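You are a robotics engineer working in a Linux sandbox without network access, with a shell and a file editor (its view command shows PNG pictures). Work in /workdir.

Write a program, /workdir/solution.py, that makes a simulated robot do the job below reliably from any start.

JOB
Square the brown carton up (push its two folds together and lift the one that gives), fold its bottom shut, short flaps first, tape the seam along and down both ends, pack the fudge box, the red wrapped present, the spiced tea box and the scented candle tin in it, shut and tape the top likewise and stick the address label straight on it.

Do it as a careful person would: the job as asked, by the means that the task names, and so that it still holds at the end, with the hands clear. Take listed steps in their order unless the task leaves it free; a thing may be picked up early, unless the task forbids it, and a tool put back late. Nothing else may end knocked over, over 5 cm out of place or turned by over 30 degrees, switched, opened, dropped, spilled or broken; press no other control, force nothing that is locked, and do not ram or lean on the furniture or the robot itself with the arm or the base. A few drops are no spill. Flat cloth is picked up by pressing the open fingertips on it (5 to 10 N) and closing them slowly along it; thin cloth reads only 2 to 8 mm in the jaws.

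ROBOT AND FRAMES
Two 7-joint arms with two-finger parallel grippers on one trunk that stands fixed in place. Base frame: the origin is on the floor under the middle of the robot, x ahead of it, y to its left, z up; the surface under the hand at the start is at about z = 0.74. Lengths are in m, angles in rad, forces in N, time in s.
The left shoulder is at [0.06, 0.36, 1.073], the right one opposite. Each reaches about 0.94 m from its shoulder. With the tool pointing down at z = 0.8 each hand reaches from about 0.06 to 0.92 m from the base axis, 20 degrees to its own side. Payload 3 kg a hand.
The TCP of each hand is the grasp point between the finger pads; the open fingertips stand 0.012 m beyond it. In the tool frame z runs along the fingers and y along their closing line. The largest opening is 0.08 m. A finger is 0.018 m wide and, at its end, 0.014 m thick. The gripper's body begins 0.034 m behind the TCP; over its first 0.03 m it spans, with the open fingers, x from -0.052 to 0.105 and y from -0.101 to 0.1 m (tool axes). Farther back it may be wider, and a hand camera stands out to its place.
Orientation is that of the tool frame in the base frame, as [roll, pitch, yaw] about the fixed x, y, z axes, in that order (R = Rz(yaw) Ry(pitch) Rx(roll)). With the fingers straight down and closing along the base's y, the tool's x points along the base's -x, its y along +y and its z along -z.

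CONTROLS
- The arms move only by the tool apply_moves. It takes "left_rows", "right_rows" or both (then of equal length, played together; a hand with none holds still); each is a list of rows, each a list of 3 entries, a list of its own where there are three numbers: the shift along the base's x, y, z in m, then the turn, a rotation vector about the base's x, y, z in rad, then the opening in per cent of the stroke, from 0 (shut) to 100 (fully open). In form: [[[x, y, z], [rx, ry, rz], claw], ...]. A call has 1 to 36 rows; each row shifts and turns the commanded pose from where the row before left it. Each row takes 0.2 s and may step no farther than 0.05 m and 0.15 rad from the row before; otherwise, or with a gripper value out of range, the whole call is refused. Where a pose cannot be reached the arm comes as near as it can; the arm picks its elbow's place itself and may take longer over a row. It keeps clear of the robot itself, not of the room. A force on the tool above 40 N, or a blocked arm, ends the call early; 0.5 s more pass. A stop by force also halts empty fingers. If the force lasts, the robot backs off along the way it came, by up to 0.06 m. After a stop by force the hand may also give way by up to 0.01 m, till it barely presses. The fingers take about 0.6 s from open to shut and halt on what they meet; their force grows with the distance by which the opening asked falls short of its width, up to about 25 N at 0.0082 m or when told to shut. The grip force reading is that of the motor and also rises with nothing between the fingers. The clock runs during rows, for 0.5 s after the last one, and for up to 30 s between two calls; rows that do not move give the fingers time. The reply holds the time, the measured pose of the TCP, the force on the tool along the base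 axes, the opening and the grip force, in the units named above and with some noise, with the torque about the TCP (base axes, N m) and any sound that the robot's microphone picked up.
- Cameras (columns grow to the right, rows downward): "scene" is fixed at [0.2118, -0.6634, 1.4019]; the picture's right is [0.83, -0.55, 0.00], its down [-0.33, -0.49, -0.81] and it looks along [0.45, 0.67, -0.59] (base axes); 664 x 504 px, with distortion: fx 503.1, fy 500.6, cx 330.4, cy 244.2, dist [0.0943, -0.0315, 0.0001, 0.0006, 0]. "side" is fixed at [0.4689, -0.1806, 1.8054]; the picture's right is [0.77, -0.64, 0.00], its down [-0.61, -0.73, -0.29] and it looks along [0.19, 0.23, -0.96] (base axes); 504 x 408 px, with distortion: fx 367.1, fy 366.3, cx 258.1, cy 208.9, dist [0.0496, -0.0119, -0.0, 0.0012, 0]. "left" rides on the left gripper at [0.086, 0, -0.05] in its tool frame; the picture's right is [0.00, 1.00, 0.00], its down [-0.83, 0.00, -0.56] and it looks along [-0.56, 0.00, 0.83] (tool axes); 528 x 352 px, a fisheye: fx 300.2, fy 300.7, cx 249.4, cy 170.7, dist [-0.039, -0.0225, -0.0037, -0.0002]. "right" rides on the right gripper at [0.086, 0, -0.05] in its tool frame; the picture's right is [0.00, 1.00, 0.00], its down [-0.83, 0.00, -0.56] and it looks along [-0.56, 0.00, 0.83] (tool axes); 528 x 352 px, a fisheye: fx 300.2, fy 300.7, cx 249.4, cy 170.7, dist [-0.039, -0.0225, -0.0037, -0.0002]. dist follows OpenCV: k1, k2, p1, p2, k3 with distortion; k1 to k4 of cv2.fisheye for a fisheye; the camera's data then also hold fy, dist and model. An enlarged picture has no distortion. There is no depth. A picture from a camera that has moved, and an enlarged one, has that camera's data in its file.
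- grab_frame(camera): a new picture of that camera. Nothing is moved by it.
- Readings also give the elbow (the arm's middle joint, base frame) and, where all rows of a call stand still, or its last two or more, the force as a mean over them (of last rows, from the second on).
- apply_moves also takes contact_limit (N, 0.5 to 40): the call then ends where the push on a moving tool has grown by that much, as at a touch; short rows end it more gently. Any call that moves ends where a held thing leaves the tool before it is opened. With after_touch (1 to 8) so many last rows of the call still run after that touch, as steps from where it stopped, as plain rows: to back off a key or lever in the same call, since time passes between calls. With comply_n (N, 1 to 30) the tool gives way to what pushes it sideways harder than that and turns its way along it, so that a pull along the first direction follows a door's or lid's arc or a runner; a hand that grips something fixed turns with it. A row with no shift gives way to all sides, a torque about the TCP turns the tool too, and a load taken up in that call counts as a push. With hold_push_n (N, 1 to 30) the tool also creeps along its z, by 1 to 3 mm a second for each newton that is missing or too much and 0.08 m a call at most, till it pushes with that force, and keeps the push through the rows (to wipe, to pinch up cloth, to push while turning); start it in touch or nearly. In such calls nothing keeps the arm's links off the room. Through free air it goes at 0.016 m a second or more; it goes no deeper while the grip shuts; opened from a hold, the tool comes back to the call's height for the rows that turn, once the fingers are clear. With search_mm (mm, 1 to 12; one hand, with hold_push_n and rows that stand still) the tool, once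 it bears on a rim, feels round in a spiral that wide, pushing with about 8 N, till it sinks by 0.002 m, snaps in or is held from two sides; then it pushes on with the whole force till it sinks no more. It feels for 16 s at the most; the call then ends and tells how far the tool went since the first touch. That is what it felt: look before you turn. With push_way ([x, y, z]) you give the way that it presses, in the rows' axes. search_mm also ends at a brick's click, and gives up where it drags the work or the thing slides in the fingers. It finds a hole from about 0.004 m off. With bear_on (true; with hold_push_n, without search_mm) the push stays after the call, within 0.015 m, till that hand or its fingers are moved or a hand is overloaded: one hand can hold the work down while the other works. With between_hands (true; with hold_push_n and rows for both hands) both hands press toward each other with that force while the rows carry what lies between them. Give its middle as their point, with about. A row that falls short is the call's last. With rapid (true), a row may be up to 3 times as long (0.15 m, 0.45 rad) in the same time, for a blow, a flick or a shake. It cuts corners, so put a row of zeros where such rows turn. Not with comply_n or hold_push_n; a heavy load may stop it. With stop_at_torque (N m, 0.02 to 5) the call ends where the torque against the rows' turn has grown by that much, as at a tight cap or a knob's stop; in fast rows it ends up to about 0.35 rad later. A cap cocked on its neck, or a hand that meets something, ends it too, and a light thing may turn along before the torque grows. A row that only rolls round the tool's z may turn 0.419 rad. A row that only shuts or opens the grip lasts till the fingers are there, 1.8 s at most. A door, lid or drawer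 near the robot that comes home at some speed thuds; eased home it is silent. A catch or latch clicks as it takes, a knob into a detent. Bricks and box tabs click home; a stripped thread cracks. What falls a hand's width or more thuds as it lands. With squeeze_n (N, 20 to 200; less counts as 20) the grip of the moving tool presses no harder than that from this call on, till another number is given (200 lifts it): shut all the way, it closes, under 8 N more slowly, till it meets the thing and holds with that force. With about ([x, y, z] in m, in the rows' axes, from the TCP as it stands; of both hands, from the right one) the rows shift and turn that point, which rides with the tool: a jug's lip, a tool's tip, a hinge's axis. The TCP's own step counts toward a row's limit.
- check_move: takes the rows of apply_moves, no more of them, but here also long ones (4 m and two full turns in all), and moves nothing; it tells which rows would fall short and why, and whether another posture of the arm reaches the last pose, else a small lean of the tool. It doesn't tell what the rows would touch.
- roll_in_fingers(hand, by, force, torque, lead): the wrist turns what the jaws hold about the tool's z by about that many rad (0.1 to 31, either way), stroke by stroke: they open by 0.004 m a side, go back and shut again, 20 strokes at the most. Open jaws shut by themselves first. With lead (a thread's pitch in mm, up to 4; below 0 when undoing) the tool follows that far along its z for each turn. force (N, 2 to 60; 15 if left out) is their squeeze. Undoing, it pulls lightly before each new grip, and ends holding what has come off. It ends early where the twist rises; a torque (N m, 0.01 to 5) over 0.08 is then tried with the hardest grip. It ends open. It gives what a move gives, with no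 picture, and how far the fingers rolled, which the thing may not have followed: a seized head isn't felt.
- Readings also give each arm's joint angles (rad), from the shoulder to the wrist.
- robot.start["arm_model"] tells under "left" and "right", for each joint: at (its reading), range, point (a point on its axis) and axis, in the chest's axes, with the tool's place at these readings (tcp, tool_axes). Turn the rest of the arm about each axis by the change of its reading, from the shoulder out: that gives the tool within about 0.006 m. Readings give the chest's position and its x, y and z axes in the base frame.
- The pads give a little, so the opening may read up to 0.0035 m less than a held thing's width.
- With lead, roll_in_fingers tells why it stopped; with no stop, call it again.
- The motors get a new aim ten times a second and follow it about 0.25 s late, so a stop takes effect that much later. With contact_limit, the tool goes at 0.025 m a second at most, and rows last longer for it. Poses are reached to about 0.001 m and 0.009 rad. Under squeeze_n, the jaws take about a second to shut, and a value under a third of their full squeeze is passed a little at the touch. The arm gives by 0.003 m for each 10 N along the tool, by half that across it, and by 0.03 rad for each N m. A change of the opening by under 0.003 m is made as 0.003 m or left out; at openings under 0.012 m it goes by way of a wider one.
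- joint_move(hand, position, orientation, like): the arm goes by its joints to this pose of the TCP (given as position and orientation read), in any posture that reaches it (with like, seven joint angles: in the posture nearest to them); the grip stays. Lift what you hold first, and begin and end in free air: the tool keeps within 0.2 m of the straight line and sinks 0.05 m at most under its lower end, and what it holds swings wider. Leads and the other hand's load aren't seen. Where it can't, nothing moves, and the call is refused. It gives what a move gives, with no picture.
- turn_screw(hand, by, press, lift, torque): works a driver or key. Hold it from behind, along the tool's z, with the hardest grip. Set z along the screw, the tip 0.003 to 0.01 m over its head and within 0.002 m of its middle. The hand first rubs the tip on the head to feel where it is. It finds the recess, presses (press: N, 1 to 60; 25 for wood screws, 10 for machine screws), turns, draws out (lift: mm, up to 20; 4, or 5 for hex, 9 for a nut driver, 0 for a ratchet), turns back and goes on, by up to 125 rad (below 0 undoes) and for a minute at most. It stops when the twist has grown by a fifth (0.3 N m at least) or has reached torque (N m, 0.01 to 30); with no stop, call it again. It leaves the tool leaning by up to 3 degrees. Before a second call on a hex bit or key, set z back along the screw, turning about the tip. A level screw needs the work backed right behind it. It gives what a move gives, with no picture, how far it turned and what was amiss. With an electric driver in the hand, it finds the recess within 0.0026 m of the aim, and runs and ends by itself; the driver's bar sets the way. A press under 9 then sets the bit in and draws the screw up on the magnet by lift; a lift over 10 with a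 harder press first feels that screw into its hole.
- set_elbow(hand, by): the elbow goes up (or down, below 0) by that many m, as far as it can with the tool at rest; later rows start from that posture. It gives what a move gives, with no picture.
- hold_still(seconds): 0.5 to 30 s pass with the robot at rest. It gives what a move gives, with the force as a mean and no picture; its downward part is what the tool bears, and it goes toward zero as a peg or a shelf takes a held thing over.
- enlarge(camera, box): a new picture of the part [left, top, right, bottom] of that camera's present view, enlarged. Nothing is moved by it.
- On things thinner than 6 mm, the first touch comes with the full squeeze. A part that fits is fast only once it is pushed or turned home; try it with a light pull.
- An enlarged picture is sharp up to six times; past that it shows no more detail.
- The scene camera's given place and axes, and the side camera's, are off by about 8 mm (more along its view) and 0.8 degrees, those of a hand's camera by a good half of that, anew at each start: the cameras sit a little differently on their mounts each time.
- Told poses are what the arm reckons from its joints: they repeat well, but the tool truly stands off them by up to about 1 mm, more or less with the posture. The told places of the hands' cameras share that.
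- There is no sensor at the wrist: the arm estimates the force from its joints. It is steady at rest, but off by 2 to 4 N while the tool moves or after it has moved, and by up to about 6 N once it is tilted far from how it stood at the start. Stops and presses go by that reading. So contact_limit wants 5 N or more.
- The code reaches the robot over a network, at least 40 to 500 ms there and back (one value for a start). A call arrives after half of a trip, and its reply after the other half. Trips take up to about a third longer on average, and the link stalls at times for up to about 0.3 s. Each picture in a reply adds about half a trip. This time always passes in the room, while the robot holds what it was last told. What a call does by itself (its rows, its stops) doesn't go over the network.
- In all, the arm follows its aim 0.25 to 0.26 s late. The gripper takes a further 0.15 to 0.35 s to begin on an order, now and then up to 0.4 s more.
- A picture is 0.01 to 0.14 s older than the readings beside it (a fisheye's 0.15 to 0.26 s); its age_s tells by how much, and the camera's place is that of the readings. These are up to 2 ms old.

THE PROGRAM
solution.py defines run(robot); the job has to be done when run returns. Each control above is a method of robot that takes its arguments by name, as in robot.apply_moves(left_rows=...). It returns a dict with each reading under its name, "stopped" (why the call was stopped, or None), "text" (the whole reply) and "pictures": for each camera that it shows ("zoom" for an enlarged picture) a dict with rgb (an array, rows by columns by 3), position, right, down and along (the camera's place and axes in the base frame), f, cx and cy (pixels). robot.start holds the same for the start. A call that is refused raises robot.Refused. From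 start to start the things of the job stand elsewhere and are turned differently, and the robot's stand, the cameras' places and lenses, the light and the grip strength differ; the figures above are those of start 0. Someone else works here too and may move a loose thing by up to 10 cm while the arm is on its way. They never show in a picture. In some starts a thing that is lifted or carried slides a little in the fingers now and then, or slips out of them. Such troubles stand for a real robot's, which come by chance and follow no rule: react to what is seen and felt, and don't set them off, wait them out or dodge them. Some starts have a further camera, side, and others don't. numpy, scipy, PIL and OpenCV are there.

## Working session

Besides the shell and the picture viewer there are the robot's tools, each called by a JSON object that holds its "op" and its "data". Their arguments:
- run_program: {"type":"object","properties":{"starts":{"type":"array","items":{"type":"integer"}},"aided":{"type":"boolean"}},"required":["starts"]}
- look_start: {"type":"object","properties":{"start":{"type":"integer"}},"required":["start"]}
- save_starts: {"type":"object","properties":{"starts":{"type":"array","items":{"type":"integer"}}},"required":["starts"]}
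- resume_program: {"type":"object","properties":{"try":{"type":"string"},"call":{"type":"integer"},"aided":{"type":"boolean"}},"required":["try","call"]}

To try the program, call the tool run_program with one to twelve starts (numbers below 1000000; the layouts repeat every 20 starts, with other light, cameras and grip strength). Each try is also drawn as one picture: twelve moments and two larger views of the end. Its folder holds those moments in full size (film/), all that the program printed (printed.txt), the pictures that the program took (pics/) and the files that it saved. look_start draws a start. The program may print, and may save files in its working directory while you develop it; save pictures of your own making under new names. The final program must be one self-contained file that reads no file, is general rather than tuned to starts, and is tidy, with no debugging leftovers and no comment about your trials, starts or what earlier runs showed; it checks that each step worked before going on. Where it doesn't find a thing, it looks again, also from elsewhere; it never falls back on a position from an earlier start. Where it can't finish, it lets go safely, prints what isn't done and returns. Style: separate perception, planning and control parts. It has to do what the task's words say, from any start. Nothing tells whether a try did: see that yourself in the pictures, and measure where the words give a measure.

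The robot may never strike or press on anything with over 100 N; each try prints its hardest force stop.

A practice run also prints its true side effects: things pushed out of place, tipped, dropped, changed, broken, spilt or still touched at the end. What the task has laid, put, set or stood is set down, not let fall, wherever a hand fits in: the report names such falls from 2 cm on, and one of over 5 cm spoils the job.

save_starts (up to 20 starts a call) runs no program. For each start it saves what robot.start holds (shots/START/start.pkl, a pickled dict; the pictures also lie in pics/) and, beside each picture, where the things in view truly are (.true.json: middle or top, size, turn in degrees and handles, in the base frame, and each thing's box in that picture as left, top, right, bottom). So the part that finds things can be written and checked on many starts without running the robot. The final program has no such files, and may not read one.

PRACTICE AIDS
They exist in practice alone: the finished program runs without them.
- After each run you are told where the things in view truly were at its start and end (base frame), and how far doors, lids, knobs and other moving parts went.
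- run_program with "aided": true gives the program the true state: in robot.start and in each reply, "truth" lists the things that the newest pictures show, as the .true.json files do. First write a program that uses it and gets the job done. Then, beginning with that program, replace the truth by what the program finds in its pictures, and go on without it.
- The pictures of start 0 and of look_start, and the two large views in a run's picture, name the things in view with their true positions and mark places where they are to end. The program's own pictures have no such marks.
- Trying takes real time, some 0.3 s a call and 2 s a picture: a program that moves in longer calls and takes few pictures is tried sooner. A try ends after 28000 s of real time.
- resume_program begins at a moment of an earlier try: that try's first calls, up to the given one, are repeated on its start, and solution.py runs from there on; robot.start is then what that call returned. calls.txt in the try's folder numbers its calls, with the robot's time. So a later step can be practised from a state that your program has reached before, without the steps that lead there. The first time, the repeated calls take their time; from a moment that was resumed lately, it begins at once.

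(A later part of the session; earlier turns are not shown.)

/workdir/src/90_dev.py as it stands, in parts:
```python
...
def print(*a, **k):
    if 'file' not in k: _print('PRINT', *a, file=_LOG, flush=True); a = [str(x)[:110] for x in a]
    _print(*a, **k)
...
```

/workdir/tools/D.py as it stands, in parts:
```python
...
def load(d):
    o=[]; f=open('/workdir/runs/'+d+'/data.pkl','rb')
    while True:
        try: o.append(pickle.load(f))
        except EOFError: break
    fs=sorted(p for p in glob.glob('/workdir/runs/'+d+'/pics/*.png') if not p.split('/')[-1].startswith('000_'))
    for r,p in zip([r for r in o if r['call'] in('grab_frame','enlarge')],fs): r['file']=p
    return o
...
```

{"op": "run_program", "data": {"starts": [40,46,53,56,60,63], "aided": true}}

```text
start 40: the program ran to its end; ended at 815 s after 310 calls; force stops 0; side effects: none; picture: runs/082_start40/film.png
truly, at the start (base frame, m): brown carton middle [0.653, -0.055, 0.742], turned -70.0 degrees; fudge box middle [0.62, 0.207, 0.761], turned -6.0 degrees; brown carton inside top [0.611, -0.07, 0.818], turned -70.0 degrees; red wrapped present middle [0.528, 0.307, 0.763], turned -4.0 degrees; spiced tea box middle [0.628, 0.299, 0.765], turned -1.0 degrees; scented candle tin middle [0.522, 0.213, 0.764], turned -94.0 degrees; address label middle [0.736, 0.219, 0.815], turned -101.0 degrees; brown carton back bottom flap middle [0.622, -0.226, 0.751], turned to 0.0 degrees (shut 90.0, open 0.0); brown carton front bottom flap middle [0.57, -0.086, 0.742], turned to 0.0 degrees (shut 90.0, open 0.0); brown carton left bottom flap middle [0.561, -0.052, 0.748], turned to 0.0 degrees (shut 90.0, open 0.0); brown carton back wall middle [0.705, -0.195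, 0.751], turned to 178.0 degrees (shut 90.0, open 0.0); brown carton left wall middle [0.641, -0.022, 0.748], turned to 2.0 degrees (shut 90.0, open 0.0); plywood mat middle [0.575, 0.256, 0.743], turned -94.0 degrees; brown carton back top flap middle [0.789, -0.164, 0.751], turned to 0.0 degrees (shut 90.0, open 0.0); brown carton front top flap middle [0.736, -0.024, 0.742], turned to 0.0 degrees (shut 90.0, open 0.0); brown carton left top flap middle [0.72, 0.008, 0.748], turned to 0.0 degrees (shut 90.0, open 0.0)
truly, at the end (base frame, m): brown carton middle [0.595, -0.013, 0.792], turned -8.0 degrees; fudge box middle [0.654, -0.099, 0.762], turned -98.0 degrees; brown carton inside top [0.585, -0.089, 0.748], turned -8.0 degrees; red wrapped present middle [0.523, -0.083, 0.764], turned -100.0 degrees; spiced tea box middle [0.585, -0.11, 0.762], turned -98.0 degrees; scented candle tin middle [0.593, -0.046, 0.762], turned 169.0 degrees; address label middle [0.594, -0.055, 0.845], turned -98.0 degrees; red tape gun middle [0.65, -0.417, 0.769], turned 11.0 degrees; brown carton front top flap middle [0.59, -0.051, 0.843], turned to 90.3 degrees (shut 90.0, open 0.0); brown carton left top flap middle [0.515, -0.077, 0.839], turned to 90.0 degrees (shut 90.0, open 0.0); brown carton back top flap middle [0.585, -0.128, 0.843], turned to 90.2 degrees (shut 90.0, open 0.0); brown carton back wall middle [0.58, -0.166, 0.792], turned to 92.5 degrees (shut 90.0, open 0.0); brown carton right top flap middle [0.66, -0.101, 0.839], turned to 90.0 degrees (shut 90.0, open 0.0); brown carton left wall middle [0.477, -0.074, 0.792], turned to 87.5 degrees (shut 90.0, open 0.0); brown carton right wall middle [0.698, -0.105, 0.792], turned to 87.5 degrees (shut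 90.0, open 0.0); red christmas t-shirt middle [0.875, -0.606, 0.782], its own corners (two of the hem, then the upper outer ends) [[0.868, -0.534, 0.746], [0.886, -0.604, 0.745], [0.775, -0.649, 0.745], [0.955, -0.553, 0.745]], the middle of its top edge [0.86, -0.664, 0.751], 18% lying open
truly, parts that move: brown carton back bottom flap turns from 90 (shut) to 0 (open) degrees: 0 at the start, -63 to 90.3 on the way, 90 at the end; brown carton front bottom flap turns from 90 (shut) to 0 (open) degrees: 0 at the start, -79.8 to 90.3 on the way, 90 at the end; brown carton left bottom flap turns from 90 (shut) to 0 (open) degrees: 0 at the start, 0 to 122.6 on the way, 89.7 at the end; brown carton back wall turns from 90 (shut) to 0 (open) degrees: 178 at the start, 45.5 to 178 on the way, 92.5 at the end; brown carton left wall turns from 90 (shut) to 0 (open) degrees: 2 at the start, 2 to 134.5 on the way, 87.5 at the end; brown carton back top flap turns from 90 (shut) to 0 (open) degrees: 0 at the start, -63 to 90.3 on the way, 90.2 at the end; brown carton front top flap turns from 90 (shut) to 0 (open) degrees: 0 at the start, -79.6 to 90.3 on the way, 90.3 at the end; brown carton left top flap turns from 90 (shut) to 0 (open) degrees: 0 at the start, -66.6 to 124.7 on the way, 90 at the end

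start 46: the program ran to its end; ended at 725 s after 311 calls; force stops 0; side effects: none; picture: runs/082_start46/film.png
truly, at the start (base frame, m): brown carton middle [0.644, -0.047, 0.742], turned -76.0 degrees; fudge box middle [0.637, 0.201, 0.761], turned -9.0 degrees; brown carton inside top [0.601, -0.058, 0.818], turned -76.0 degrees; red wrapped present middle [0.55, 0.305, 0.763], turned -7.0 degrees; spiced tea box middle [0.65, 0.292, 0.765], turned -4.0 degrees; scented candle tin middle [0.54, 0.212, 0.764], turned -97.0 degrees; address label middle [0.765, 0.223, 0.815], turned -107.0 degrees; brown carton back wall middle [0.679, -0.193, 0.751], turned to 178.0 degrees (shut 90.0, open 0.0); plywood mat middle [0.595, 0.252, 0.743], turned -97.0 degrees; brown carton right wall middle [0.687, -0.228, 0.744], turned to 2.0 degrees (shut 90.0, open 0.0); brown carton back bottom flap middle [0.593, -0.214, 0.751], turned to 0.0 degrees (shut 90.0, open 0.0); brown carton back top flap middle [0.765, -0.172, 0.751], turned to 0.0 degrees (shut 90.0, open 0.0); brown carton right bottom flap middle [0.605, -0.247, 0.744], turned to -0.0 degrees (shut 90.0, open 0.0); brown carton right top flap middle [0.77, -0.207, 0.744], turned to -0.0 degrees (shut 90.0, open 0.0); brown carton left wall middle [0.636, -0.013, 0.748], turned to 2.0 degrees (shut 90.0, open 0.0); brown carton front bottom flap middle [0.558, -0.068, 0.742], turned to 0.0 degrees (shut 90.0, open 0.0)
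truly, at the end (base frame, m): brown carton middle [0.6, -0.014, 0.792], turned -9.0 degrees; fudge box middle [0.659, -0.105, 0.762], turned -99.0 degrees; brown carton inside top [0.587, -0.09, 0.748], turned -9.0 degrees; red wrapped present middle [0.526, -0.082, 0.764], turned -100.0 degrees; spiced tea box middle [0.589, -0.111, 0.762], turned -99.0 degrees; scented candle tin middle [0.6, -0.047, 0.762], turned 164.0 degrees; address label middle [0.596, -0.054, 0.845], turned -99.0 degrees; red tape gun middle [0.649, -0.414, 0.769], turned 7.0 degrees; brown carton front top flap middle [0.593, -0.052, 0.843], turned to 90.3 degrees (shut 90.0, open 0.0); brown carton left top flap middle [0.518, -0.077, 0.839], turned to 90.0 degrees (shut 90.0, open 0.0); brown carton back top flap middle [0.587, -0.129, 0.843], turned to 90.2 degrees (shut 90.0, open 0.0); brown carton back wall middle [0.581, -0.167, 0.792], turned to 92.4 degrees (shut 90.0, open 0.0); brown carton right top flap middle [0.663, -0.104, 0.839], turned to 90.0 degrees (shut 90.0, open 0.0); brown carton left wall middle [0.48, -0.073, 0.792], turned to 87.6 degrees (shut 90.0, open 0.0); brown carton right wall middle [0.701, -0.108, 0.792], turned to 87.6 degrees (shut 90.0, open 0.0); brown carton back bottom flap middle [0.587, -0.129, 0.742], turned to 90.0 degrees (shut 90.0, open 0.0)
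truly, parts that move: brown carton back wall turns from 90 (shut) to 0 (open) degrees: 178 at the start, 45 to 178 on the way, 92.4 at the end; brown carton right wall turns from 90 (shut) to 0 (open) degrees: 2 at the start, 2 to 135 on the way, 87.6 at the end; brown carton back bottom flap turns from 90 (shut) to 0 (open) degrees: 0 at the start, -62.2 to 90.3 on the way, 90 at the end; brown carton back top flap turns from 90 (shut) to 0 (open) degrees: 0 at the start, -63 to 90.3 on the way, 90.2 at the end; brown carton right bottom flap turns from 90 (shut) to 0 (open) degrees: -0 at the start, -0 to 124.1 on the way, 89.7 at the end; brown carton right top flap turns from 90 (shut) to 0 (open) degrees: -0 at the start, -66.2 to 121.4 on the way, 90 at the end; brown carton left wall turns from 90 (shut) to 0 (open) degrees: 2 at the start, 2 to 135 on the way, 87.6 at the end; brown carton front bottom flap turns from 90 (shut) to 0 (open) degrees: 0 at the start, -79.2 to 90.3 on the way, 90 at the end

start 53: the program ran to its end; ended at 755 s after 317 calls; force stops 0; side effects: none; picture: runs/082_start53/film.png
truly, at the start (base frame, m): brown carton middle [0.658, -0.059, 0.742], turned -64.0 degrees; fudge box middle [0.627, 0.199, 0.761], turned -2.0 degrees; brown carton inside top [0.618, -0.079, 0.818], turned -64.0 degrees; red wrapped present middle [0.529, 0.293, 0.763], turned 0.0 degrees; spiced tea box middle [0.629, 0.291, 0.765], turned 3.0 degrees; scented candle tin middle [0.529, 0.199, 0.764], turned -90.0 degrees; address label middle [0.742, 0.214, 0.815], turned -82.0 degrees; brown carton front bottom flap middle [0.578, -0.098, 0.742], turned to 0.0 degrees (shut 90.0, open 0.0); brown carton left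 bottom flap middle [0.566, -0.065, 0.748], turned to 0.0 degrees (shut 90.0, open 0.0); plywood mat middle [0.579, 0.245, 0.743], turned -90.0 degrees; brown carton left wall middle [0.642, -0.028, 0.748], turned to 2.0 degrees (shut 90.0, open 0.0); brown carton back bottom flap middle [0.644, -0.233, 0.751], turned to 0.0 degrees (shut 90.0, open 0.0); brown carton back wall middle [0.724, -0.194, 0.751], turned to 178.0 degrees (shut 90.0, open 0.0); brown carton left top flap middle [0.719, 0.01, 0.748], turned to 0.0 degrees (shut 90.0, open 0.0); brown carton front top flap middle [0.738, -0.02, 0.742], turned to 0.0 degrees (shut 90.0, open 0.0); brown carton back top flap middle [0.804, -0.155, 0.751], turned to 0.0 degrees (shut 90.0, open 0.0)
truly, at the end (base frame, m): brown carton middle [0.597, -0.01, 0.792], turned -10.0 degrees; fudge box middle [0.653, -0.099, 0.762], turned -101.0 degrees; brown carton inside top [0.584, -0.086, 0.748], turned -10.0 degrees; spiced tea box middle [0.584, -0.108, 0.762], turned -100.0 degrees; address label middle [0.59, -0.051, 0.845], turned -99.0 degrees; red tape gun middle [0.644, -0.412, 0.769], turned 9.0 degrees; brown carton front top flap middle [0.59, -0.048, 0.843], turned to 90.3 degrees (shut 90.0, open 0.0); brown carton left top flap middle [0.515, -0.073, 0.839], turned to 90.0 degrees (shut 90.0, open 0.0); brown carton back top flap middle [0.584, -0.125, 0.843], turned to 90.2 degrees (shut 90.0, open 0.0); brown carton back wall middle [0.577, -0.163, 0.792], turned to 92.5 degrees (shut 90.0, open 0.0); brown carton right top flap middle [0.659, -0.1, 0.839], turned to 90.0 degrees (shut 90.0, open 0.0); brown carton left wall middle [0.477, -0.068, 0.792], turned to 87.5 degrees (shut 90.0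, open 0.0); brown carton right wall middle [0.697, -0.105, 0.792], turned to 87.5 degrees (shut 90.0, open 0.0); brown carton back bottom flap middle [0.584, -0.125, 0.742], turned to 90.0 degrees (shut 90.0, open 0.0); red christmas t-shirt middle [0.875, -0.606, 0.782], its own corners (two of the hem, then the upper outer ends) [[0.868, -0.534, 0.746], [0.886, -0.604, 0.745], [0.774, -0.649, 0.745], [0.955, -0.554, 0.745]], the middle of its top edge [0.86, -0.665, 0.751], 18% lying open; brown carton left bottom flap middle [0.515, -0.073, 0.745], turned to 89.7 degrees (shut 90.0, open 0.0)
truly, parts that move: brown carton front bottom flap turns from 90 (shut) to 0 (open) degrees: 0 at the start, -78.3 to 90.3 on the way, 90 at the end; brown carton left bottom flap turns from 90 (shut) to 0 (open) degrees: 0 at the start, 0 to 122.5 on the way, 89.7 at the end; brown carton left wall turns from 90 (shut) to 0 (open) degrees: 2 at the start, 2 to 135 on the way, 87.5 at the end; brown carton back bottom flap turns from 90 (shut) to 0 (open) degrees: 0 at the start, -62 to 90.3 on the way, 90 at the end; brown carton back wall turns from 90 (shut) to 0 (open) degrees: 178 at the start, 45 to 178 on the way, 92.5 at the end; brown carton left top flap turns from 90 (shut) to 0 (open) degrees: 0 at the start, -65.2 to 124.2 on the way, 90 at the end; brown carton front top flap turns from 90 (shut) to 0 (open) degrees: 0 at the start, -79.2 to 90.3 on the way, 90.3 at the end; brown carton back top flap turns from 90 (shut) to 0 (open) degrees: 0 at the start, -62.8 to 90.3 on the way, 90.2 at the end

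start 56: the program ran to its end; ended at 782 s after 330 calls; force stops 0; side effects: fudge box was let fall 2 cm into its place; picture: runs/082_start56/film.png
truly, at the start (base frame, m): brown carton middle [0.62, -0.084, 0.742], turned -79.0 degrees; fudge box middle [0.645, 0.207, 0.761], turned -8.0 degrees; brown carton inside top [0.576, -0.092, 0.818], turned -79.0 degrees; red wrapped present middle [0.557, 0.31, 0.763], turned -6.0 degrees; spiced tea box middle [0.657, 0.298, 0.765], turned -3.0 degrees; scented candle tin middle [0.548, 0.217, 0.764], turned -96.0 degrees; address label middle [0.773, 0.224, 0.815], turned -79.0 degrees; plywood mat middle [0.602, 0.257, 0.743], turned -96.0 degrees; brown carton back wall middle [0.648, -0.231, 0.751], turned to 178.0 degrees (shut 90.0, open 0.0); brown carton back bottom flap middle [0.561, -0.248, 0.751], turned to 0.0 degrees (shut 90.0, open 0.0); brown carton right bottom flap middle [0.572, -0.281, 0.744], turned to -0.0 degrees (shut 90.0, open 0.0); brown carton back top flap middle [0.736, -0.214, 0.751], turned to 0.0 degrees (shut 90.0, open 0.0); label feeder middle [0.799, 0.229, 0.777], turned -79.0 degrees; brown carton right top flap middle [0.739, -0.249, 0.744], turned to -0.0 degrees (shut 90.0, open 0.0); red tape gun middle [0.637, -0.412, 0.769], turned 5.0 degrees; brown carton front bottom flap middle [0.533, -0.1, 0.742], turned to 0.0 degrees (shut 90.0, open 0.0)
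truly, at the end (base frame, m): brown carton middle [0.596, -0.011, 0.792], turned -9.0 degrees; fudge box middle [0.649, -0.104, 0.762], turned -99.0 degrees; brown carton inside top [0.583, -0.087, 0.748], turned -9.0 degrees; red wrapped present middle [0.521, -0.078, 0.764], turned -102.0 degrees; spiced tea box middle [0.584, -0.112, 0.762], turned -98.0 degrees; scented candle tin middle [0.592, -0.045, 0.762], turned 165.0 degrees; address label middle [0.59, -0.054, 0.845], turned -99.0 degrees; red tape gun middle [0.64, -0.413, 0.769], turned 5.0 degrees; brown carton front top flap middle [0.59, -0.049, 0.843], turned to 90.3 degrees (shut 90.0, open 0.0); brown carton left top flap middle [0.514, -0.074, 0.839], turned to 90.0 degrees (shut 90.0, open 0.0); brown carton back top flap middle [0.583, -0.126, 0.843], turned to 90.2 degrees (shut 90.0, open 0.0); brown carton back wall middle [0.577, -0.164, 0.792], turned to 92.6 degrees (shut 90.0, open 0.0); brown carton right top flap middle [0.659, -0.101, 0.839], turned to 90.0 degrees (shut 90.0, open 0.0); brown carton left wall middle [0.476, -0.07, 0.792], turned to 87.4 degrees (shut 90.0, open 0.0); brown carton right wall middle [0.697, -0.106, 0.792], turned to 87.4 degrees (shut 90.0, open 0.0); brown carton back bottom flap middle [0.583, -0.126, 0.742], turned to 90.0 degrees (shut 90.0, open 0.0)
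truly, parts that move: brown carton back wall turns from 90 (shut) to 0 (open) degrees: 178 at the start, 45.6 to 178 on the way, 92.6 at the end; brown carton back bottom flap turns from 90 (shut) to 0 (open) degrees: 0 at the start, -62.6 to 90.3 on the way, 90 at the end; brown carton right bottom flap turns from 90 (shut) to 0 (open) degrees: -0 at the start, -0 to 122.9 on the way, 89.7 at the end; brown carton back top flap turns from 90 (shut) to 0 (open) degrees: 0 at the start, -62.2 to 90.3 on the way, 90.2 at the end; brown carton right top flap turns from 90 (shut) to 0 (open) degrees: -0 at the start, -65.1 to 125.6 on the way, 90 at the end; brown carton front bottom flap turns from 90 (shut) to 0 (open) degrees: 0 at the start, -78.8 to 90.3 on the way, 90 at the end; brown carton left top flap turns from 90 (shut) to 0 (open) degrees: 0 at the start, -65.7 to 125.4 on the way, 90 at the end; brown carton left wall turns from 90 (shut) to 0 (open) degrees: 2 at the start, 2 to 134.4 on the way, 87.4 at the end
Trouble: stopped in row 3 (left hand): the held thing left the tool; the commanded pose is now the measured on
Fault: the red wrapped present is not in the carton

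start 60: the program ran to its end; ended at 688 s after 357 calls; force stops 0; side effects: none; picture: runs/082_start60/film.png
truly, at the start (base frame, m): brown carton middle [0.653, -0.055, 0.742], turned -70.0 degrees; fudge box middle [0.62, 0.207, 0.761], turned -6.0 degrees; brown carton inside top [0.611, -0.071, 0.818], turned -70.0 degrees; red wrapped present middle [0.528, 0.307, 0.763], turned -4.0 degrees; spiced tea box middle [0.628, 0.299, 0.765], turned -1.0 degrees; scented candle tin middle [0.522, 0.213, 0.764], turned -94.0 degrees; address label middle [0.736, 0.219, 0.815], turned -101.0 degrees; plywood mat middle [0.575, 0.256, 0.743], turned -94.0 degrees; brown carton back wall middle [0.705, -0.196, 0.751], turned to 178.0 degrees (shut 90.0, open 0.0); brown carton back bottom flap middle [0.622, -0.227, 0.751], turned to 0.0 degrees (shut 90.0, open 0.0); brown carton right wall middle [0.718, -0.229, 0.744], turned to 2.0 degrees (shut 90.0, open 0.0); brown carton back top flap middle [0.788, -0.164, 0.751], turned to 0.0 degrees (shut 90.0, open 0.0); brown carton right bottom flap middle [0.638, -0.258, 0.744], turned to -0.0 degrees (shut 90.0, open 0.0); brown carton left wall middle [0.641, -0.022, 0.748], turned to 2.0 degrees (shut 90.0, open 0.0); brown carton right top flap middle [0.797, -0.199, 0.744], turned to -0.0 degrees (shut 90.0, open 0.0); brown carton front bottom flap middle [0.57, -0.086, 0.742], turned to 0.0 degrees (shut 90.0, open 0.0)
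truly, at the end (base frame, m): brown carton middle [0.593, -0.012, 0.792], turned -9.0 degrees; fudge box middle [0.62, 0.207, 0.761], turned -6.0 degrees; brown carton inside top [0.582, -0.088, 0.748], turned -9.0 degrees; red wrapped present middle [0.528, 0.307, 0.763], turned -4.0 degrees; spiced tea box middle [0.628, 0.299, 0.765], turned -1.0 degrees; scented candle tin middle [0.522, 0.213, 0.764], turned -94.0 degrees; address label middle [0.736, 0.219, 0.815], turned -101.0 degrees; brown carton back top flap middle [0.571, -0.198, 0.861], turned to -61.9 degrees (shut 90.0, open 0.0); brown carton front top flap middle [0.598, 0.021, 0.861], turned to -61.9 degrees (shut 90.0, open 0.0); brown carton left top flap middle [0.439, -0.068, 0.855], turned to -66.1 degrees (shut 90.0, open 0.0); brown carton back wall middle [0.576, -0.165, 0.792], turned to 92.6 degrees (shut 90.0, open 0.0); brown carton right top flap middle [0.73, -0.109, 0.855], turned to -65.0 degrees (shut 90.0, open 0.0); brown carton left wall middle [0.474, -0.072, 0.792], turned to 87.4 degrees (shut 90.0, open 0.0); brown carton right wall middle [0.695, -0.105, 0.792], turned to 87.4 degrees (shut 90.0, open 0.0); brown carton left bottom flap middle [0.512, -0.076, 0.746], turned to 89.9 degrees (shut 90.0, open 0.0); brown carton back bottom flap middle [0.582, -0.127, 0.742], turned to 90.2 degrees (shut 90.0, open 0.0)
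truly, parts that move: brown carton back wall turns from 90 (shut) to 0 (open) degrees: 178 at the start, 45 to 178 on the way, 92.6 at the end; brown carton back bottom flap turns from 90 (shut) to 0 (open) degrees: 0 at the start, -62.5 to 90.3 on the way, 90.2 at the end; brown carton right wall turns from 90 (shut) to 0 (open) degrees: 2 at the start, 2 to 135 on the way, 87.4 at the end; brown carton back top flap turns from 90 (shut) to 0 (open) degrees: 0 at the start, -62.1 to 2.9 on the way, -61.9 at the end; brown carton right bottom flap turns from 90 (shut) to 0 (open) degrees: -0 at the start, -0 to 123.8 on the way, 89.9 at the end; brown carton left wall turns from 90 (shut) to 0 (open) degrees: 2 at the start, 2 to 135 on the way, 87.4 at the end; brown carton right top flap turns from 90 (shut) to 0 (open) degrees: -0 at the start, -65 to 0.5 on the way, -65 at the end; brown carton front bottom flap turns from 90 (shut) to 0 (open) degrees: 0 at the start, -78.6 to 90.3 on the way, 90.3 at the end
Fault: there is no tape on the far end
Trouble: the fudge box was not found
Fault: the fudge box is not in the carton
Trouble: the fudge box was not found
Fault: the fudge box is not in the carton
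Trouble: the fudge box was not found
Fault: the fudge box is not in the carton
Failure('the fudge box is not in the carton')

start 63: the program ran to its end; ended at 738 s after 311 calls; force stops 0; side effects: none; picture: runs/082_start63/film.png
truly, at the start (base frame, m): brown carton middle [0.643, -0.07, 0.742], turned -95.0 degrees; fudge box middle [0.635, 0.2, 0.761], turned -9.0 degrees; brown carton inside top [0.599, -0.067, 0.818], turned -95.0 degrees; red wrapped present middle [0.549, 0.305, 0.763], turned -7.0 degrees; spiced tea box middle [0.648, 0.291, 0.765], turned -4.0 degrees; scented candle tin middle [0.538, 0.212, 0.764], turned -97.0 degrees; address label middle [0.77, 0.196, 0.815], turned -85.0 degrees; plywood mat middle [0.593, 0.251, 0.743], turned -97.0 degrees; brown carton back bottom flap middle [0.542, -0.212, 0.751], turned to 0.0 degrees (shut 90.0, open 0.0); brown carton back wall middle [0.63, -0.22, 0.751], turned to 178.0 degrees (shut 90.0, open 0.0); brown carton front bottom flap middle [0.555, -0.063, 0.742], turned to 0.0 degrees (shut 90.0, open 0.0); brown carton left bottom flap middle [0.562, -0.028, 0.748], turned to 0.0 degrees (shut 90.0, open 0.0); brown carton right bottom flap middle [0.543, -0.247, 0.744], turned to -0.0 degrees (shut 90.0, open 0.0); brown carton left wall middle [0.646, -0.035, 0.748], turned to 2.0 degrees (shut 90.0, open 0.0); label feeder middle [0.796, 0.198, 0.777], turned -85.0 degrees; brown carton right wall middle [0.627, -0.255, 0.744], turned to 2.0 degrees (shut 90.0, open 0.0)
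truly, at the end (base frame, m): brown carton middle [0.599, -0.013, 0.792], turned -9.0 degrees; fudge box middle [0.657, -0.104, 0.762], turned -99.0 degrees; brown carton inside top [0.587, -0.089, 0.748], turned -9.0 degrees; red wrapped present middle [0.526, -0.082, 0.764], turned -97.0 degrees; spiced tea box middle [0.588, -0.109, 0.762], turned -98.0 degrees; scented candle tin middle [0.599, -0.045, 0.762], turned 163.0 degrees; address label middle [0.594, -0.056, 0.845], turned -98.0 degrees; red tape gun middle [0.648, -0.413, 0.769], turned 10.0 degrees; brown carton front top flap middle [0.593, -0.051, 0.843], turned to 90.3 degrees (shut 90.0, open 0.0); brown carton left top flap middle [0.517, -0.077, 0.839], turned to 90.0 degrees (shut 90.0, open 0.0); brown carton back top flap middle [0.587, -0.128, 0.843], turned to 90.2 degrees (shut 90.0, open 0.0); brown carton back wall middle [0.581, -0.166, 0.792], turned to 92.3 degrees (shut 90.0, open 0.0); brown carton right top flap middle [0.663, -0.102, 0.839], turned to 90.0 degrees (shut 90.0, open 0.0); brown carton left wall middle [0.479, -0.073, 0.792], turned to 87.7 degrees (shut 90.0, open 0.0); brown carton right wall middle [0.701, -0.106, 0.792], turned to 87.7 degrees (shut 90.0, open 0.0); brown carton back bottom flap middle [0.587, -0.128, 0.742], turned to 90.0 degrees (shut 90.0, open 0.0)
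truly, parts that move: brown carton back bottom flap turns from 90 (shut) to 0 (open) degrees: 0 at the start, -61.9 to 90.3 on the way, 90 at the end; brown carton back wall turns from 90 (shut) to 0 (open) degrees: 178 at the start, 45 to 178 on the way, 92.3 at the end; brown carton front bottom flap turns from 90 (shut) to 0 (open) degrees: 0 at the start, -78.8 to 90.3 on the way, 90 at the end; brown carton left bottom flap turns from 90 (shut) to 0 (open) degrees: 0 at the start, 0 to 122.8 on the way, 89.7 at the end; brown carton right bottom flap turns from 90 (shut) to 0 (open) degrees: -0 at the start, -0 to 123.6 on the way, 89.7 at the end; brown carton left wall turns from 90 (shut) to 0 (open) degrees: 2 at the start, 2 to 135 on the way, 87.7 at the end; brown carton right wall turns from 90 (shut) to 0 (open) degrees: 2 at the start, 2 to 135 on the way, 87.7 at the end; brown carton back top flap turns from 90 (shut) to 0 (open) degrees: 0 at the start, -62.2 to 90.3 on the way, 90.2 at the end
```

```bash
cd /workdir; for r in 40 46 53 56 60 63; do f=runs/082_start$r/log.txt; echo "== $r $(grep FARLEG $f | tr '\n' ' ') $(grep "draw_tape" $f | grep -o "^[0-9]* \|heard.*" | tr -d '\n' | sed -e 's/heard: //g; s/, /,/g' | grep -o "[0-9]* [a-z,]*snap[a-z,]*" | tr '\n' ';')"; grep "out of reach" $f | grep -v PRINT | sed -e 's/ L\[.*out of reach, approached as far as the arm can://' | cut -c1-130 | head -4; done; grep -h set_elbow runs/082_start{40,60}/log.txt | sed 's/, /,/g' | cut -c1-170; grep "SEE fudge" runs/082_start60/log.txt | cut -c1-150 | head -8;  grep -h "SEE fudge" runs/078_start60/log.txt runs/082_start40/log.txt | cut -c1-150 | head
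```

```text
== 40 FARLEG -0.04 FARLEG -0.04  113 snap;266 rip,snap,rip;268 snap;
114 t311 set_elbow [0.12, -0.457, 0.463, 2.803, 2.058, 0.969, 0.609] [0.33, -0.417, 0.26, 2.791, 2.039, 0.89, 0.567] right hand ou
== 46 FARLEG -0.04 FARLEG -0.04  112 snap;267 rip,snap,rip;268 snap;
113 t277 set_elbow [0.264, -0.436, 0.337, 2.798, 2.053, 0.895, 0.593] [0.264, -0.436, 0.337, 2.798, 2.053, 0.895, 0.593] right han
== 53 FARLEG -0.04 FARLEG -0.04  112 snap;272 rip,snap,rip;274 snap;
113 t285 set_elbow [0.318, -0.426, 0.237, 2.798, 1.951, 0.93, 0.599] [0.318, -0.426, 0.237, 2.796, 1.951, 0.93, 0.599] right hand 
== 56 FARLEG -0.028 FARLEG -0.04  109 snap;288 rip,snap,rip;290 snap;
110 t279 set_elbow [0.553, -0.433, 0.03, 2.805, 1.991, 0.81, 0.548] [0.553, -0.433, 0.03, 2.805, 1.993, 0.81, 0.548] right hand ou
== 60 FARLEG -0.016 FARLEG -0.016  110 snap;164 snap;
111 t263 set_elbow [0.086, -0.461, 0.485, 2.803, 2.049, 0.984, 0.62] [0.243, -0.429, 0.337, 2.796, 2.033, 0.923, 0.588] right hand
165 t387 set_elbow [0.154, -0.452, 0.438, 2.796, 2.056, 0.939, 0.613] [0.351, -0.417, 0.25, 2.787, 2.04, 0.867, 0.572] right hand 
217 t499 look:1183 row 10 (row 10: the arm would meet the other arm; short by 0.039 m and 0.087 rad)
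218 t500 look:1183 row 1 (row 1: the arm would meet the other arm; short by 0.039 m and 0.087 rad)
== 63 FARLEG -0.04 FARLEG -0.04  110 snap;266 rip,snap,rip;267 snap;
112 t280 set_elbow [0.089, -0.463, 0.464, 2.803, 2.005, 0.998, 0.635] [0.33, -0.421, 0.234, 2.793, 1.981, 0.904, 0.592] right hand
114 t311 set_elbow [0.12,-0.457,0.463,2.803,2.058,0.969,0.609] [0.33,-0.417,0.26,2.791,2.039,0.89,0.567] right hand out of reach,approached as far as the arm can: row 1
269 t703 set_elbow [1.93,-1.084,-1.461,2.669,2.449,0.089,-0.716] [1.529,-0.457,-0.988,2.833,2.073,0.627,0.098]
111 t263 set_elbow [0.086,-0.461,0.485,2.803,2.049,0.984,0.62] [0.243,-0.429,0.337,2.796,2.033,0.923,0.588] right hand out of reach,approached as far as the arm can: row 
165 t387 set_elbow [0.154,-0.452,0.438,2.796,2.056,0.939,0.613] [0.351,-0.417,0.25,2.787,2.04,0.867,0.572] right hand out of reach,approached as far as the arm can: row 1
SEE fudge box 0.03 6 ['e0.86 c0.76'] [0.6203 0.2068 0.7744] -5.0 err [ 0.3 -0.2 -1.6] 1.0
SEE fudge box 0.03 1 ['e0.57 c0.76'] None 
SEE fudge box 0.03 1 ['e0.66 c0.76'] None 
SEE fudge box 0.03 1 ['e0.60 c0.69'] None 
SEE fudge box 0.044 3 ['e0.61 c0.63', 'e0.66 c0.95', 'e0.52 c0.71'] [ 0.4246 -0.543   0.7886] -88.0 err [-195.4 -750.     5.6] -82.0
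SEE fudge box 0.03 3 ['e0.44 c0.77', 'e0.44 c0.53', 'e0.52 c0.63'] None 
SEE fudge box 0.03 3 ['e0.95 c0.56', 'e0.58 c0.61', 'e0.50 c0.64'] [0.6203 0.2066 0.7743] -5.7 err [ 0.3 -0.4 -1.7] 0.3
SEE fudge box 0.03 3 ['e0.88 c0.36', 'e0.45 c0.56', 'e0.44 c0.61'] None 
SEE fudge box 0.03 6 ['e0.83 c0.77'] [0.6205 0.2069 0.7747] -5.1 err [ 0.5 -0.1 -1.3] 0.9
SEE fudge box 0.03 1 ['e0.67 c0.56'] None 
SEE fudge box 0.03 1 ['e0.60 c0.67'] None 
SEE fudge box 0.03 1 ['e0.61 c0.82'] None 
SEE fudge box 0.044 3 ['e0.83 c0.76', 'e0.84 c0.90', 'e0.50 c0.83'] [0.6197 0.2098 0.7867] -5.0 err [-0.3  2.8  3.7] 1.0
SEE fudge box 0.03 3 ['e0.51 c0.73', 'e0.42 c0.63', 'e0.42 c0.64'] None 
SEE fudge box 0.03 6 ['e0.84 c0.92'] [0.6203 0.2074 0.7756] -5.4 err [ 0.3  0.4 -0.4] 0.6
SEE fudge box 0.03 1 ['e0.97 c0.91'] [0.6202 0.2072 0.7745] -5.6 err [ 0.2  0.2 -1.5] 0.4
SEE fudge box 0.03 1 ['e0.97 c0.89'] [0.6201 0.2069 0.7748] -5.4 err [ 0.1 -0.1 -1.2] 0.6
```

```bash
cd /workdir; sed -n 60,125p src/20_percept.py; cat src/21_fit.py
```

```text
        values = cv2.remap(image, grid, None, cv2.INTER_LINEAR, borderMode=cv2.BORDER_REPLICATE)
        return values.reshape(-1, *image.shape[2:])[:count].reshape(pixels.shape[:-1] + image.shape[2:])


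def keypoints(view):
    grey = cv2.createCLAHE(2.0, (4, 4)).apply(cv2.cvtColor(view.rgb, cv2.COLOR_RGB2GRAY))
    points, looks = cv2.SIFT_create(1500, contrastThreshold=0.02, enable_precise_upscale=True).detectAndCompute(grey, None)
    pixels = np.array([point.pt for point in points])
    keep = view.shows(pixels) & (np.array([point.size for point in points]) < 12)
    return view.sights(pixels[keep]), np.sqrt(looks[keep] / looks[keep].sum(1, keepdims=True))


def ray_miss(place_a, sights_a, place_b, sights_b):
    """By what angle the rays of two cameras miss each other."""
    base = unit(place_b[0] - place_a[0])
    a, b = sights_a @ place_a[1].T, sights_b @ place_b[1].T
    across_a, across_b = np.cross(base, a), np.cross(base, b)
    return np.sum(across_a * b, -1) / np.sqrt(np.sum(across_a ** 2, -1) + np.sum(across_b ** 2, -1))


def find_mounts(views):
    """The cameras' offsets that make the rays to the same details meet in all pairs of views."""
    details, pairs = [keypoints(view) for view in views], []
    for j, (sights_j, looks_j) in enumerate(details):
        for i, (sights_i, looks_i) in enumerate(details[:j]):
            if np.linalg.norm(views[i].p - views[j].p) < 0.04:
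                continue
            likeness = looks_i @ looks_j.T
            order = np.argsort(-likeness, axis=1)[:, :2]
            apart = np.sqrt(np.maximum(2 - 2 * np.take_along_axis(likeness, order, 1), 0))
            good = (apart[:, 0] < 0.75 * apart[:, 1]) & (likeness.argmax(0)[order[:, 0]] == np.arange(len(order)))
            a, b = sights_i[good], sights_j[order[good, 0]]
            close = np.abs(ray_miss((views[i].p, views[i].R), a, (views[j].p, views[j].R), b)) < 0.05
            pairs.append((i, a[close], j, b[close]))
    spread = np.tile([0.004] * 3 + [0.005] * 3, 2)

    def mounts(x):
        return dict(zip(HANDS, (x * spread).reshape(2, 6)))

    def misfit(x, noise):
        places = [view.placed(mounts(x)[view.hand]) for view in views]
        miss = np.concatenate([ray_miss(places[i], a, places[j], b) for i, a, j, b in pairs]) / noise
        return np.concatenate([np.sign(miss) * np.sqrt(np.log1p(miss ** 2)), x])

    x = np.zeros(12)
    for noise in (0.01, 0.004, 0.0015):
        x = least_squares(misfit, x, args=(noise,), max_nfev=20).x
    return mounts(x)


def table_white(views):
    """The log colour of the grey table top, which serves as these views' white."""
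    table = np.stack(np.meshgrid(np.arange(0.46, 0.87, 0.01), np.arange(-0.5, 0.5, 0.01), [TABLE]), -1).reshape(-1, 3)
    colours = []
    for view in views:
        pixels = view.project(table)
        colours.append(view.sample(view.log, pixels[view.shows(pixels)]))
    colours = np.concatenate(colours)
    tint, light = colours[:, 0] - colours[:, 2], colours[:, 1]
    return np.median(colours[(tint < np.median(tint)) & (light > np.percentile(light, 25))], axis=0)


# A thing's shape in its own frame: edges (start, end) and faces (corner and two sides).
Shape = namedtuple('Shape', 'edges faces')
# A pose is (x, y, z, yaw, *joints); `shape` takes the joints and `coloured` is the thing's colour test.
Model = namedtuple('Model', 'shape coloured')
Sighting = namedtuple('Sighting', 'pose edges colour')


def merit(sighting):
    return sighting.edges * min(sighting.colour, 0.6)


def convincing(sighting, least=0.69):
    return sighting.edges > least and sighting.colour > 0.55


def placed(shape, pose):
    R = rot(Z, pose[3])
    faces = np.asarray(shape.faces, float) @ R.T
    faces[:, 0] += pose[:3]
    return Shape(np.asarray(shape.edges, float) @ R.T + pose[:3], faces)


def edge_points(shape, count):
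    """Points along the edges, the edges' directions and the length that each point stands for."""
    start, span = shape.edges[:, 0], shape.edges[:, 1] - shape.edges[:, 0]
    length = np.linalg.norm(span, axis=-1)
    points = start[:, None] + ((np.arange(count) + 0.5) / count)[:, None] * span[:, None]
    return points.reshape(-1, 3), np.repeat(span / length[:, None], count, 0), np.repeat(length / count, count)


def colour_share(views, model, faces, shifts=np.zeros((1, 3))):
    """For each shift, the share of the faces that shows the thing's colour."""
    spots = (np.array([(1, a, b) for a in (0.2, 0.5, 0.8) for b in (0.2, 0.5, 0.8)]) @ faces).reshape(-1, 3)
    coloured = shown = 0
    for view in views:
        pixels = view.project(spots + shifts[:, None])
        inside = view.shows(pixels)
        coloured += np.sum(inside & model.coloured(*view.sample(view.colour, pixels).transpose(2, 0, 1)), -1)
        shown += inside.sum(-1)
    return coloured / np.maximum(shown, 0.8 * len(spots))


def hidden(view, shape, points):
    corner, a, b = shape.faces.transpose(1, 0, 2)
    normal = np.cross(a, b)
    rays = points - view.p
    share = np.sum((corner - view.p) * normal, -1) / (rays @ normal.T + 1e-12)
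    hit = view.p + share[..., None] * rays[:, None] - corner
    s, t = (np.sum(hit * side, -1) / np.sum(normal ** 2, -1) for side in (np.cross(b, normal), np.cross(normal, a)))
    before = (1 - share) * np.linalg.norm(rays, axis=-1, keepdims=True) > 0.003
    return np.any(before & (s > 0) & (s < 1) & (t > 0) & (t < 1), axis=1)


def along_normal(field, normals):
    x, y = normals[..., 0], normals[..., 1]
    return field[..., 0] * (x * x - y * y) + field[..., 1] * 2 * x * y


def rough_scores(views, model, pose, shifts=np.zeros((1, 3))):
    """How well colours and blurred edges bear out the pose, for each of its shifts."""
    shape = placed(model.shape(*pose[4:]), pose)
    scores = colour_share(views, model, shape.faces[:1], shifts)
    likely = scores > max(0.3, 0.6 * scores.max())
    if not likely.any():
        return 0 * scores
    points, directions, lengths = edge_points(shape, max(2, 60 // len(shape.edges)))
    found = shown = 0
    for view in views:
        free = ~hidden(view, shape, points)
        pixels, normals = view.trace(points[free] + shifts[likely, None], directions[free])
        weights = view.shows(pixels) * lengths[free] / lengths[free].sum()
        found += np.sum(weights * np.maximum(along_normal(view.sample(view.wide_edges, pixels), normals), 0), -1)
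        shown += weights.sum(-1)
    scores[likely] = found / (shown + 0.3) * np.minimum(colour_share(views, model, shape.faces, shifts[likely]), 0.7)
    return scores * likely


def edge_offsets(view, pixels, normals, reach):
    """How far off along its normal each point finds an edge, and how strong a one."""
    steps = np.arange(-3 * reach - 1, 3 * reach + 1.01, 0.5)
    field = view.sample(view.edges, pixels[:, None] + steps[:, None] * normals[:, None])
    contrast = np.maximum(2 * along_normal(field, normals[:, None]) - np.linalg.norm(field, axis=-1), 0)
    peaks = contrast == ndimage.maximum_filter1d(contrast, 3)
    weights = peaks * contrast / (contrast + CLEAR_EDGE ** 2) * np.exp(-0.5 * (steps / reach) ** 2)
    strength = weights.sum(1)
    return weights @ steps / (strength + 1e-9), strength


def refine(views, model, start, spread):
    """Pulls the model's edges onto those of the pictures; `spread` is how unsure `start` is."""
    pose, free = start.copy(), np.flatnonzero(spread)
    for reach in (4, 4, 3, 3, 2, 2, 2, 1.5, 1.5, 1.2, 1.2, 1.2):
        shape = placed(model.shape(*pose[4:]), pose)
        points, directions, lengths = edge_points(shape, 10)
        nudged = np.array([edge_points(placed(model.shape(*p[4:]), p), 10)[0] for p in pose + 0.01 * np.diag(spread)[free]])
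        rows, sides, found, shown = [np.eye(len(free))], [(start - pose)[free] / spread[free]], 0, 0
        for view in views:
            pixels, normals = view.trace(points, directions)
            unhidden = ~hidden(view, shape, points)
            seen = view.shows(pixels) & unhidden
            if seen.any():
                offsets, strength = edge_offsets(view, pixels[seen], normals[seen], reach)
                slopes = np.sum((view.project(nudged[:, seen]) - pixels[seen]) * normals[seen], -1).T / 0.01
                weights = np.sqrt(strength / (strength + 0.15) * lengths[seen] / lengths.mean()) / (1 + reach)
                rows.append(slopes * weights[:, None])
                sides.append(offsets * weights)
                shares = lengths[seen] / lengths[unhidden].sum()
                found, shown = found + (strength > 0.2) @ shares, shown + shares.sum()
        pose[free] += spread[free] * np.linalg.lstsq(np.vstack(rows), np.concatenate(sides), rcond=None)[0]
    return Sighting(pose, found / max(shown, 0.85), colour_share(views, model, shape.faces)[0])


def locate(views, model, guess, spread, reach, swing):
    """The best fit within `reach` (in x and y) and `swing` of the guess."""
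    guess, spread = np.array(guess, float), np.array(spread, float)
    shape = model.shape(*guess[4:])
    size = np.linalg.norm(np.array(shape.edges)[..., :2], axis=-1).max()
    step = max(0.018 * min(view.p[2] - guess[2] + 0.02 for view in views), size / 24)
    xs, ys, yaws = (np.arange(-(half // by), half // by + 1) * by
                    for half, by in zip((*np.broadcast_to(reach, 2), swing), (step, step, np.degrees(step / size))))
    shifts = np.stack(np.meshgrid(xs, ys, [0.0]), -1).reshape(-1, 3)
    # only places near the thing's colour are tried
    middle = np.array([1, 0.5, 0.5]) @ shape.faces[0]
    speck = np.array([level_face(guess[:3] + middle[2] * Z, 0.02, 0.02)])
    coloured = colour_share(views, model, speck, shifts).reshape(len(ys), len(xs)) > 0.3
    near = ndimage.maximum_filter(coloured, 2 * int(np.hypot(*middle[:2]) / step) + 3).ravel()
    sightings = [Sighting(guess, 0, 0)]
    if not near.any():
        return sightings[0]
    poses = guess + np.outer(yaws, np.arange(len(guess)) == 3)
    scores = np.zeros((len(poses), len(shifts)))
    scores[:, near] = [rough_scores(views, model, pose, shifts[near]) for pose in poses]
    tops = ndimage.maximum_filter(scores.reshape(len(yaws), len(ys), len(xs)), 3).reshape(scores.shape)
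    for i, j in sorted(np.argwhere((scores == tops) & (scores > 0)), key=lambda peak: -scores[tuple(peak)])[:6]:
        pose = poses[i].copy()
        pose[:3] += shifts[j]
        sightings.append(refine(views, model, pose, spread))
    return max(sightings, key=merit)


def rescan(views, model, sighting, spread, joints, values):
    """Tries each of these joints at all values, in case it is not where it was expected."""
    for k in joints:
        tries = [np.where(np.arange(len(spread)) == k, value, sighting.pose) for value in values]
        best = max(tries, key=lambda pose: rough_scores(views, model, pose)[0])
        if abs(best[k] - sighting.pose[k]) > 6:
            sighting = max(sighting, refine(views, model, best, np.array(spread)), key=merit)
    return sighting


# -------------------------------------------------------------- shapes and colours

def outline(corner, a, b):
    ring = [corner, corner + a, corner + a + b, corner + b]
    return list(zip(ring, ring[1:] + ring[:1]))


def level_face(middle, length, width):
    return np.array(middle) - length / 2 * X - width / 2 * Y, length * X, width * Y


def circle(middle, radius):
    ring = [np.array(middle) + 1.011 * radius * heading(a) for a in range(0, 360, 20)]
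    return list(zip(ring, ring[1:] + ring[:1]))


def sheet_shape(length, width):
    face = level_face((0, 0, 0), length, width)
    return Shape(outline(*face), [face])


def box_shape(length, width, height, shear=0):
    """A box that hangs from the middle of its top."""
    a, b = length * X, width * heading(90 + shear)
    top = (-(a + b) / 2, a, b)
    sides = [(start, end - start, -height * Z) for start, end in outline(*top)]
    return Shape([edge for side in sides for edge in outline(*side)[:3]], [top] + sides)


def tin_shape(width):
    return Shape(circle((0, 0, 0), width / 2) + circle((0, 0, -0.001), width / 2 - 0.004),
                 [level_face((0, 0, 0), 0.9 * width, 0.9 * width)])


def label_shape():
    """The label's outline, its blue bar and the paper between bar and barcode."""
    paper, bar = level_face((0, 0, 0), *np.add(LABEL_SIZE, 0.002)), level_face((0.0465, 0, 0), 0.014, 0.07)
    return Shape(outline(*paper) + outline(*bar)[1::2], [level_face((0.005, 0, 0), 0.08, 0.08)])


def gun_shape():
    """The upper face of the handle, and the rims of the roll and of its hub."""
    handle = level_face((-0.0865, -0.0175, 0.0105), 0.131, HANDLE_WIDTH)
    return Shape(outline(*handle) + circle(GUN_HUB, 0.0539) + circle(GUN_HUB, 0.0373),
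                 [level_face(GUN_HUB, 0.06, 0.06), handle])


def upturned_gun_shape():
    """The handle, the steel plate and what shows of the roll beside it; the handle's end rests on the table."""
    handle, hub = level_face((-0.096, 0.0175, 0.0105), 0.112, HANDLE_WIDTH), GUN_HUB * [1, -1, 1]
    plate = np.array([(0.020, 0.034, 0.028), (-0.038, 0.028, 0.028), (-0.038, -0.027, 0.028), (0.073, -0.027, 0.028),
                      (0.087, -0.014, 0.028)])
    rims = [edge for radius in (0.0539, 0.0373) for edge in circle(hub, radius) if max(edge[0][1], edge[1][1]) < -0.026]
    R = rot(Y, -4)
    return Shape(np.array(outline(*handle) + list(zip(plate, plate[1:])) + rims) @ R.T,
                 np.array([handle, level_face(hub - 0.026 * Y, 0.05, 0.016)]) @ R.T)


def carton_shape(height, shear, *angles):
    """The walls, which reach `height` below the rim, and the upper flaps."""
    carton, across = Carton((0, 0, 0), 0, shear), HALF_SHORT * heading(90 + shear)
    edges, faces = [], []
    for name, span, angle in zip(FLAPS, (-across, across, -HALF_LONG * X, HALF_LONG * X), angles):
        hinge, inward = carton.hinge(name)
        wall = (hinge * [1, 1, 0] - span, 2 * span, -height * Z)
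        span = span - 0.004 * unit(span)
        flap = (hinge - span, 2 * span, FLAP * (sin(angle) * inward + cos(angle) * Z))
        edges += outline(*wall)[1:3] + outline(*flap)
        faces += [flap, wall]
    return Shape(edges, faces)


def taped_shape(height, shear, tape_offset):
    box = box_shape(2 * HALF_LONG + 0.002, 2 * HALF_SHORT + 0.002, height, shear)
    tape = level_face((0, tape_offset, 0.001), 2 * HALF_LONG, TAPE_WIDTH)
    return box._replace(edges=box.edges + outline(*tape)[::2])


def is_card(red, yellow, light):
    return (red > 0.12) & (red < 0.48) & (yellow > 0.17) & (yellow < 0.9)


def is_red(red, yellow, light):
    return (red > 0.2) & (red > 2 * yellow)


def is_green(red, yellow, light):
    return (red < -0.08) & (yellow > 0.04)


def is_blue(red, yellow, light):
    return (red < 0.02) & (yellow < -0.1)


def is_cream(red, yellow, light):
    return (red > -0.04) & (red < 0.17) & (yellow > 0.06) & (yellow < 0.24) & (light > -0.7)


def is_white(red, yellow, light):
    return (abs(red + 0.12) < 0.2) & (abs(yellow + 0.08) < 0.16) & (light > 0.1)
```

```bash
cd /workdir; cat > /tmp/a.py <<'E'
import sys; sys.path.insert(0,'/workdir/tools'); from P import *
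D=load('082_start60'); G=[r for r in D if r['call']=='grab_frame' and any('find:' in w for w in r['who']) and any('carry_in' in w for w in r['who'])]
ims=[]
for r in G[:3]:
    im=cv2.imread(r['file']); ims.append(cv2.resize(im[30:250,130:400],None,fx=1.8,fy=1.8,interpolation=cv2.INTER_CUBIC)); print(r['file'])
cv2.imwrite('/tmp/m.png',np.hstack(ims))
E
python3 /tmp/a.py; cat tools/P.py | tail -n +5 | cut -c1-220
```

```text
/workdir/runs/082_start60/pics/242_left.png
/workdir/runs/082_start60/pics/244_left.png
/workdir/runs/082_start60/pics/246_left.png
def grabs(D,pat=''): return [r for r in D if r['call']=='grab_frame' and pat in ' '.join(r['who'])]
def mkview(r,mounts=None,whites=None):
    h=r['kw']['camera']; v=View(h,picture(r['file']),*([mounts[h]] if mounts else []),*([whites[h]] if whites else [])); v.rec=r; return v
def setup(d):
    D=load(d); G=grabs(D); f='/workdir/runs/%s/mounts.pkl'%d
    if not os.path.exists(f): pickle.dump(find_mounts([mkview(r) for r in G[:12]]),open(f,'wb'))
    m=pickle.load(open(f,'rb')); w={h:table_white([mkview(r,m) for r in G[:10] if r['kw']['camera']==h]) for h in HANDS}
    return D,G,(lambda r: mkview(r,m,w))
def runs(pat='069*'): return [d.split('/')[-1] for d in sorted(glob.glob('/workdir/runs/'+pat))]
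def true_flat(K):
    t=K['brown carton']; return Place([*(np.array(t['centre']) + 0.075 * heading(t['yaw']))[:2], TABLE], t['yaw'] + 90)
def draw(v,model,pose,scale=2,col=(0,255,0),im=None):
    if im is None: im=cv2.resize(v.rgb[:,:,::-1],None,fx=scale,fy=scale,interpolation=cv2.INTER_CUBIC)
    sh=placed(model.shape(*pose[4:]),np.array(pose,float)); p=edge_points(sh,12)[0]; px=v.project(p[~hidden(v,sh,p)])
    for q in px: cv2.circle(im,tuple(np.round(((q+0.5)*scale-0.5)*8).astype(int).tolist()),7,col,-1,cv2.LINE_AA,3)
    return im
def sheet(ims,cols,out='/tmp/m.png'):
    ims=list(ims); ims+=[np.zeros_like(ims[0])]*(-len(ims)%cols); cv2.imwrite(out,np.vstack([np.hstack(ims[i:i+cols]) for i in range(0,len(ims),cols)]))
def true_carton(recs):
    F={}; [F.update(r['fresh']) for r in recs]
    if 'brown carton' not in F: return None
    t=F['brown carton']; c=np.array(t['centre']); sg=1 if c[2]>0.83 else -1; yaw=t['yaw']
    w=[(180-t['now'] if 'back' in n else t['now']) for n,t in F.items() if n.endswith('wall') and 'now' in t]; w=w[0] if w else 90
    m=c+HALF_SHORT*heading(yaw+sg*w)
    if 'brown carton back wall' in F: m=(c+F['brown carton back wall']['centre'])/2
    if 'brown carton left wall' in F and 'brown carton right wall' in F:
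        d=np.array(F['brown carton right wall']['centre'])-F['brown carton left wall']['centre']; yaw=np.degrees(np.arctan2(d[1],d[0]))
    C=Carton([*m[:2],RIM_ON_FLAPS if sg>0 else RIM_ON_BOTTOM],wrap(yaw,180,20),sg*(w-90)); C.flaps={}
    for n,t in F.items():
        if n.endswith(('bottom flap' if sg>0 else 'top flap')):
            l=C.local(t['pivot']); C.flaps[('far' if l[0]>0 else 'near') if abs(l[0])>abs(l[1]) else ('left' if l[1]>0 else 'right')]=t['now']
    return C
FL=('near','far','left','right')
def carton_sets(G):
    i=0
    while i<len(G):
        w=[x.split(':')[0] for x in G[i]['who']]
        if 'find_carton' in w and i+1<len(G): yield G[i:i+2]; i+=2
        elif 'shut_and_tape' in w and 'take_gun' not in w and G[i]['kw']['camera']=='right' and 'find_carton' in str(G[i-1]['who']): yield G[i:i+1]; i+=1
        else: i+=1
```

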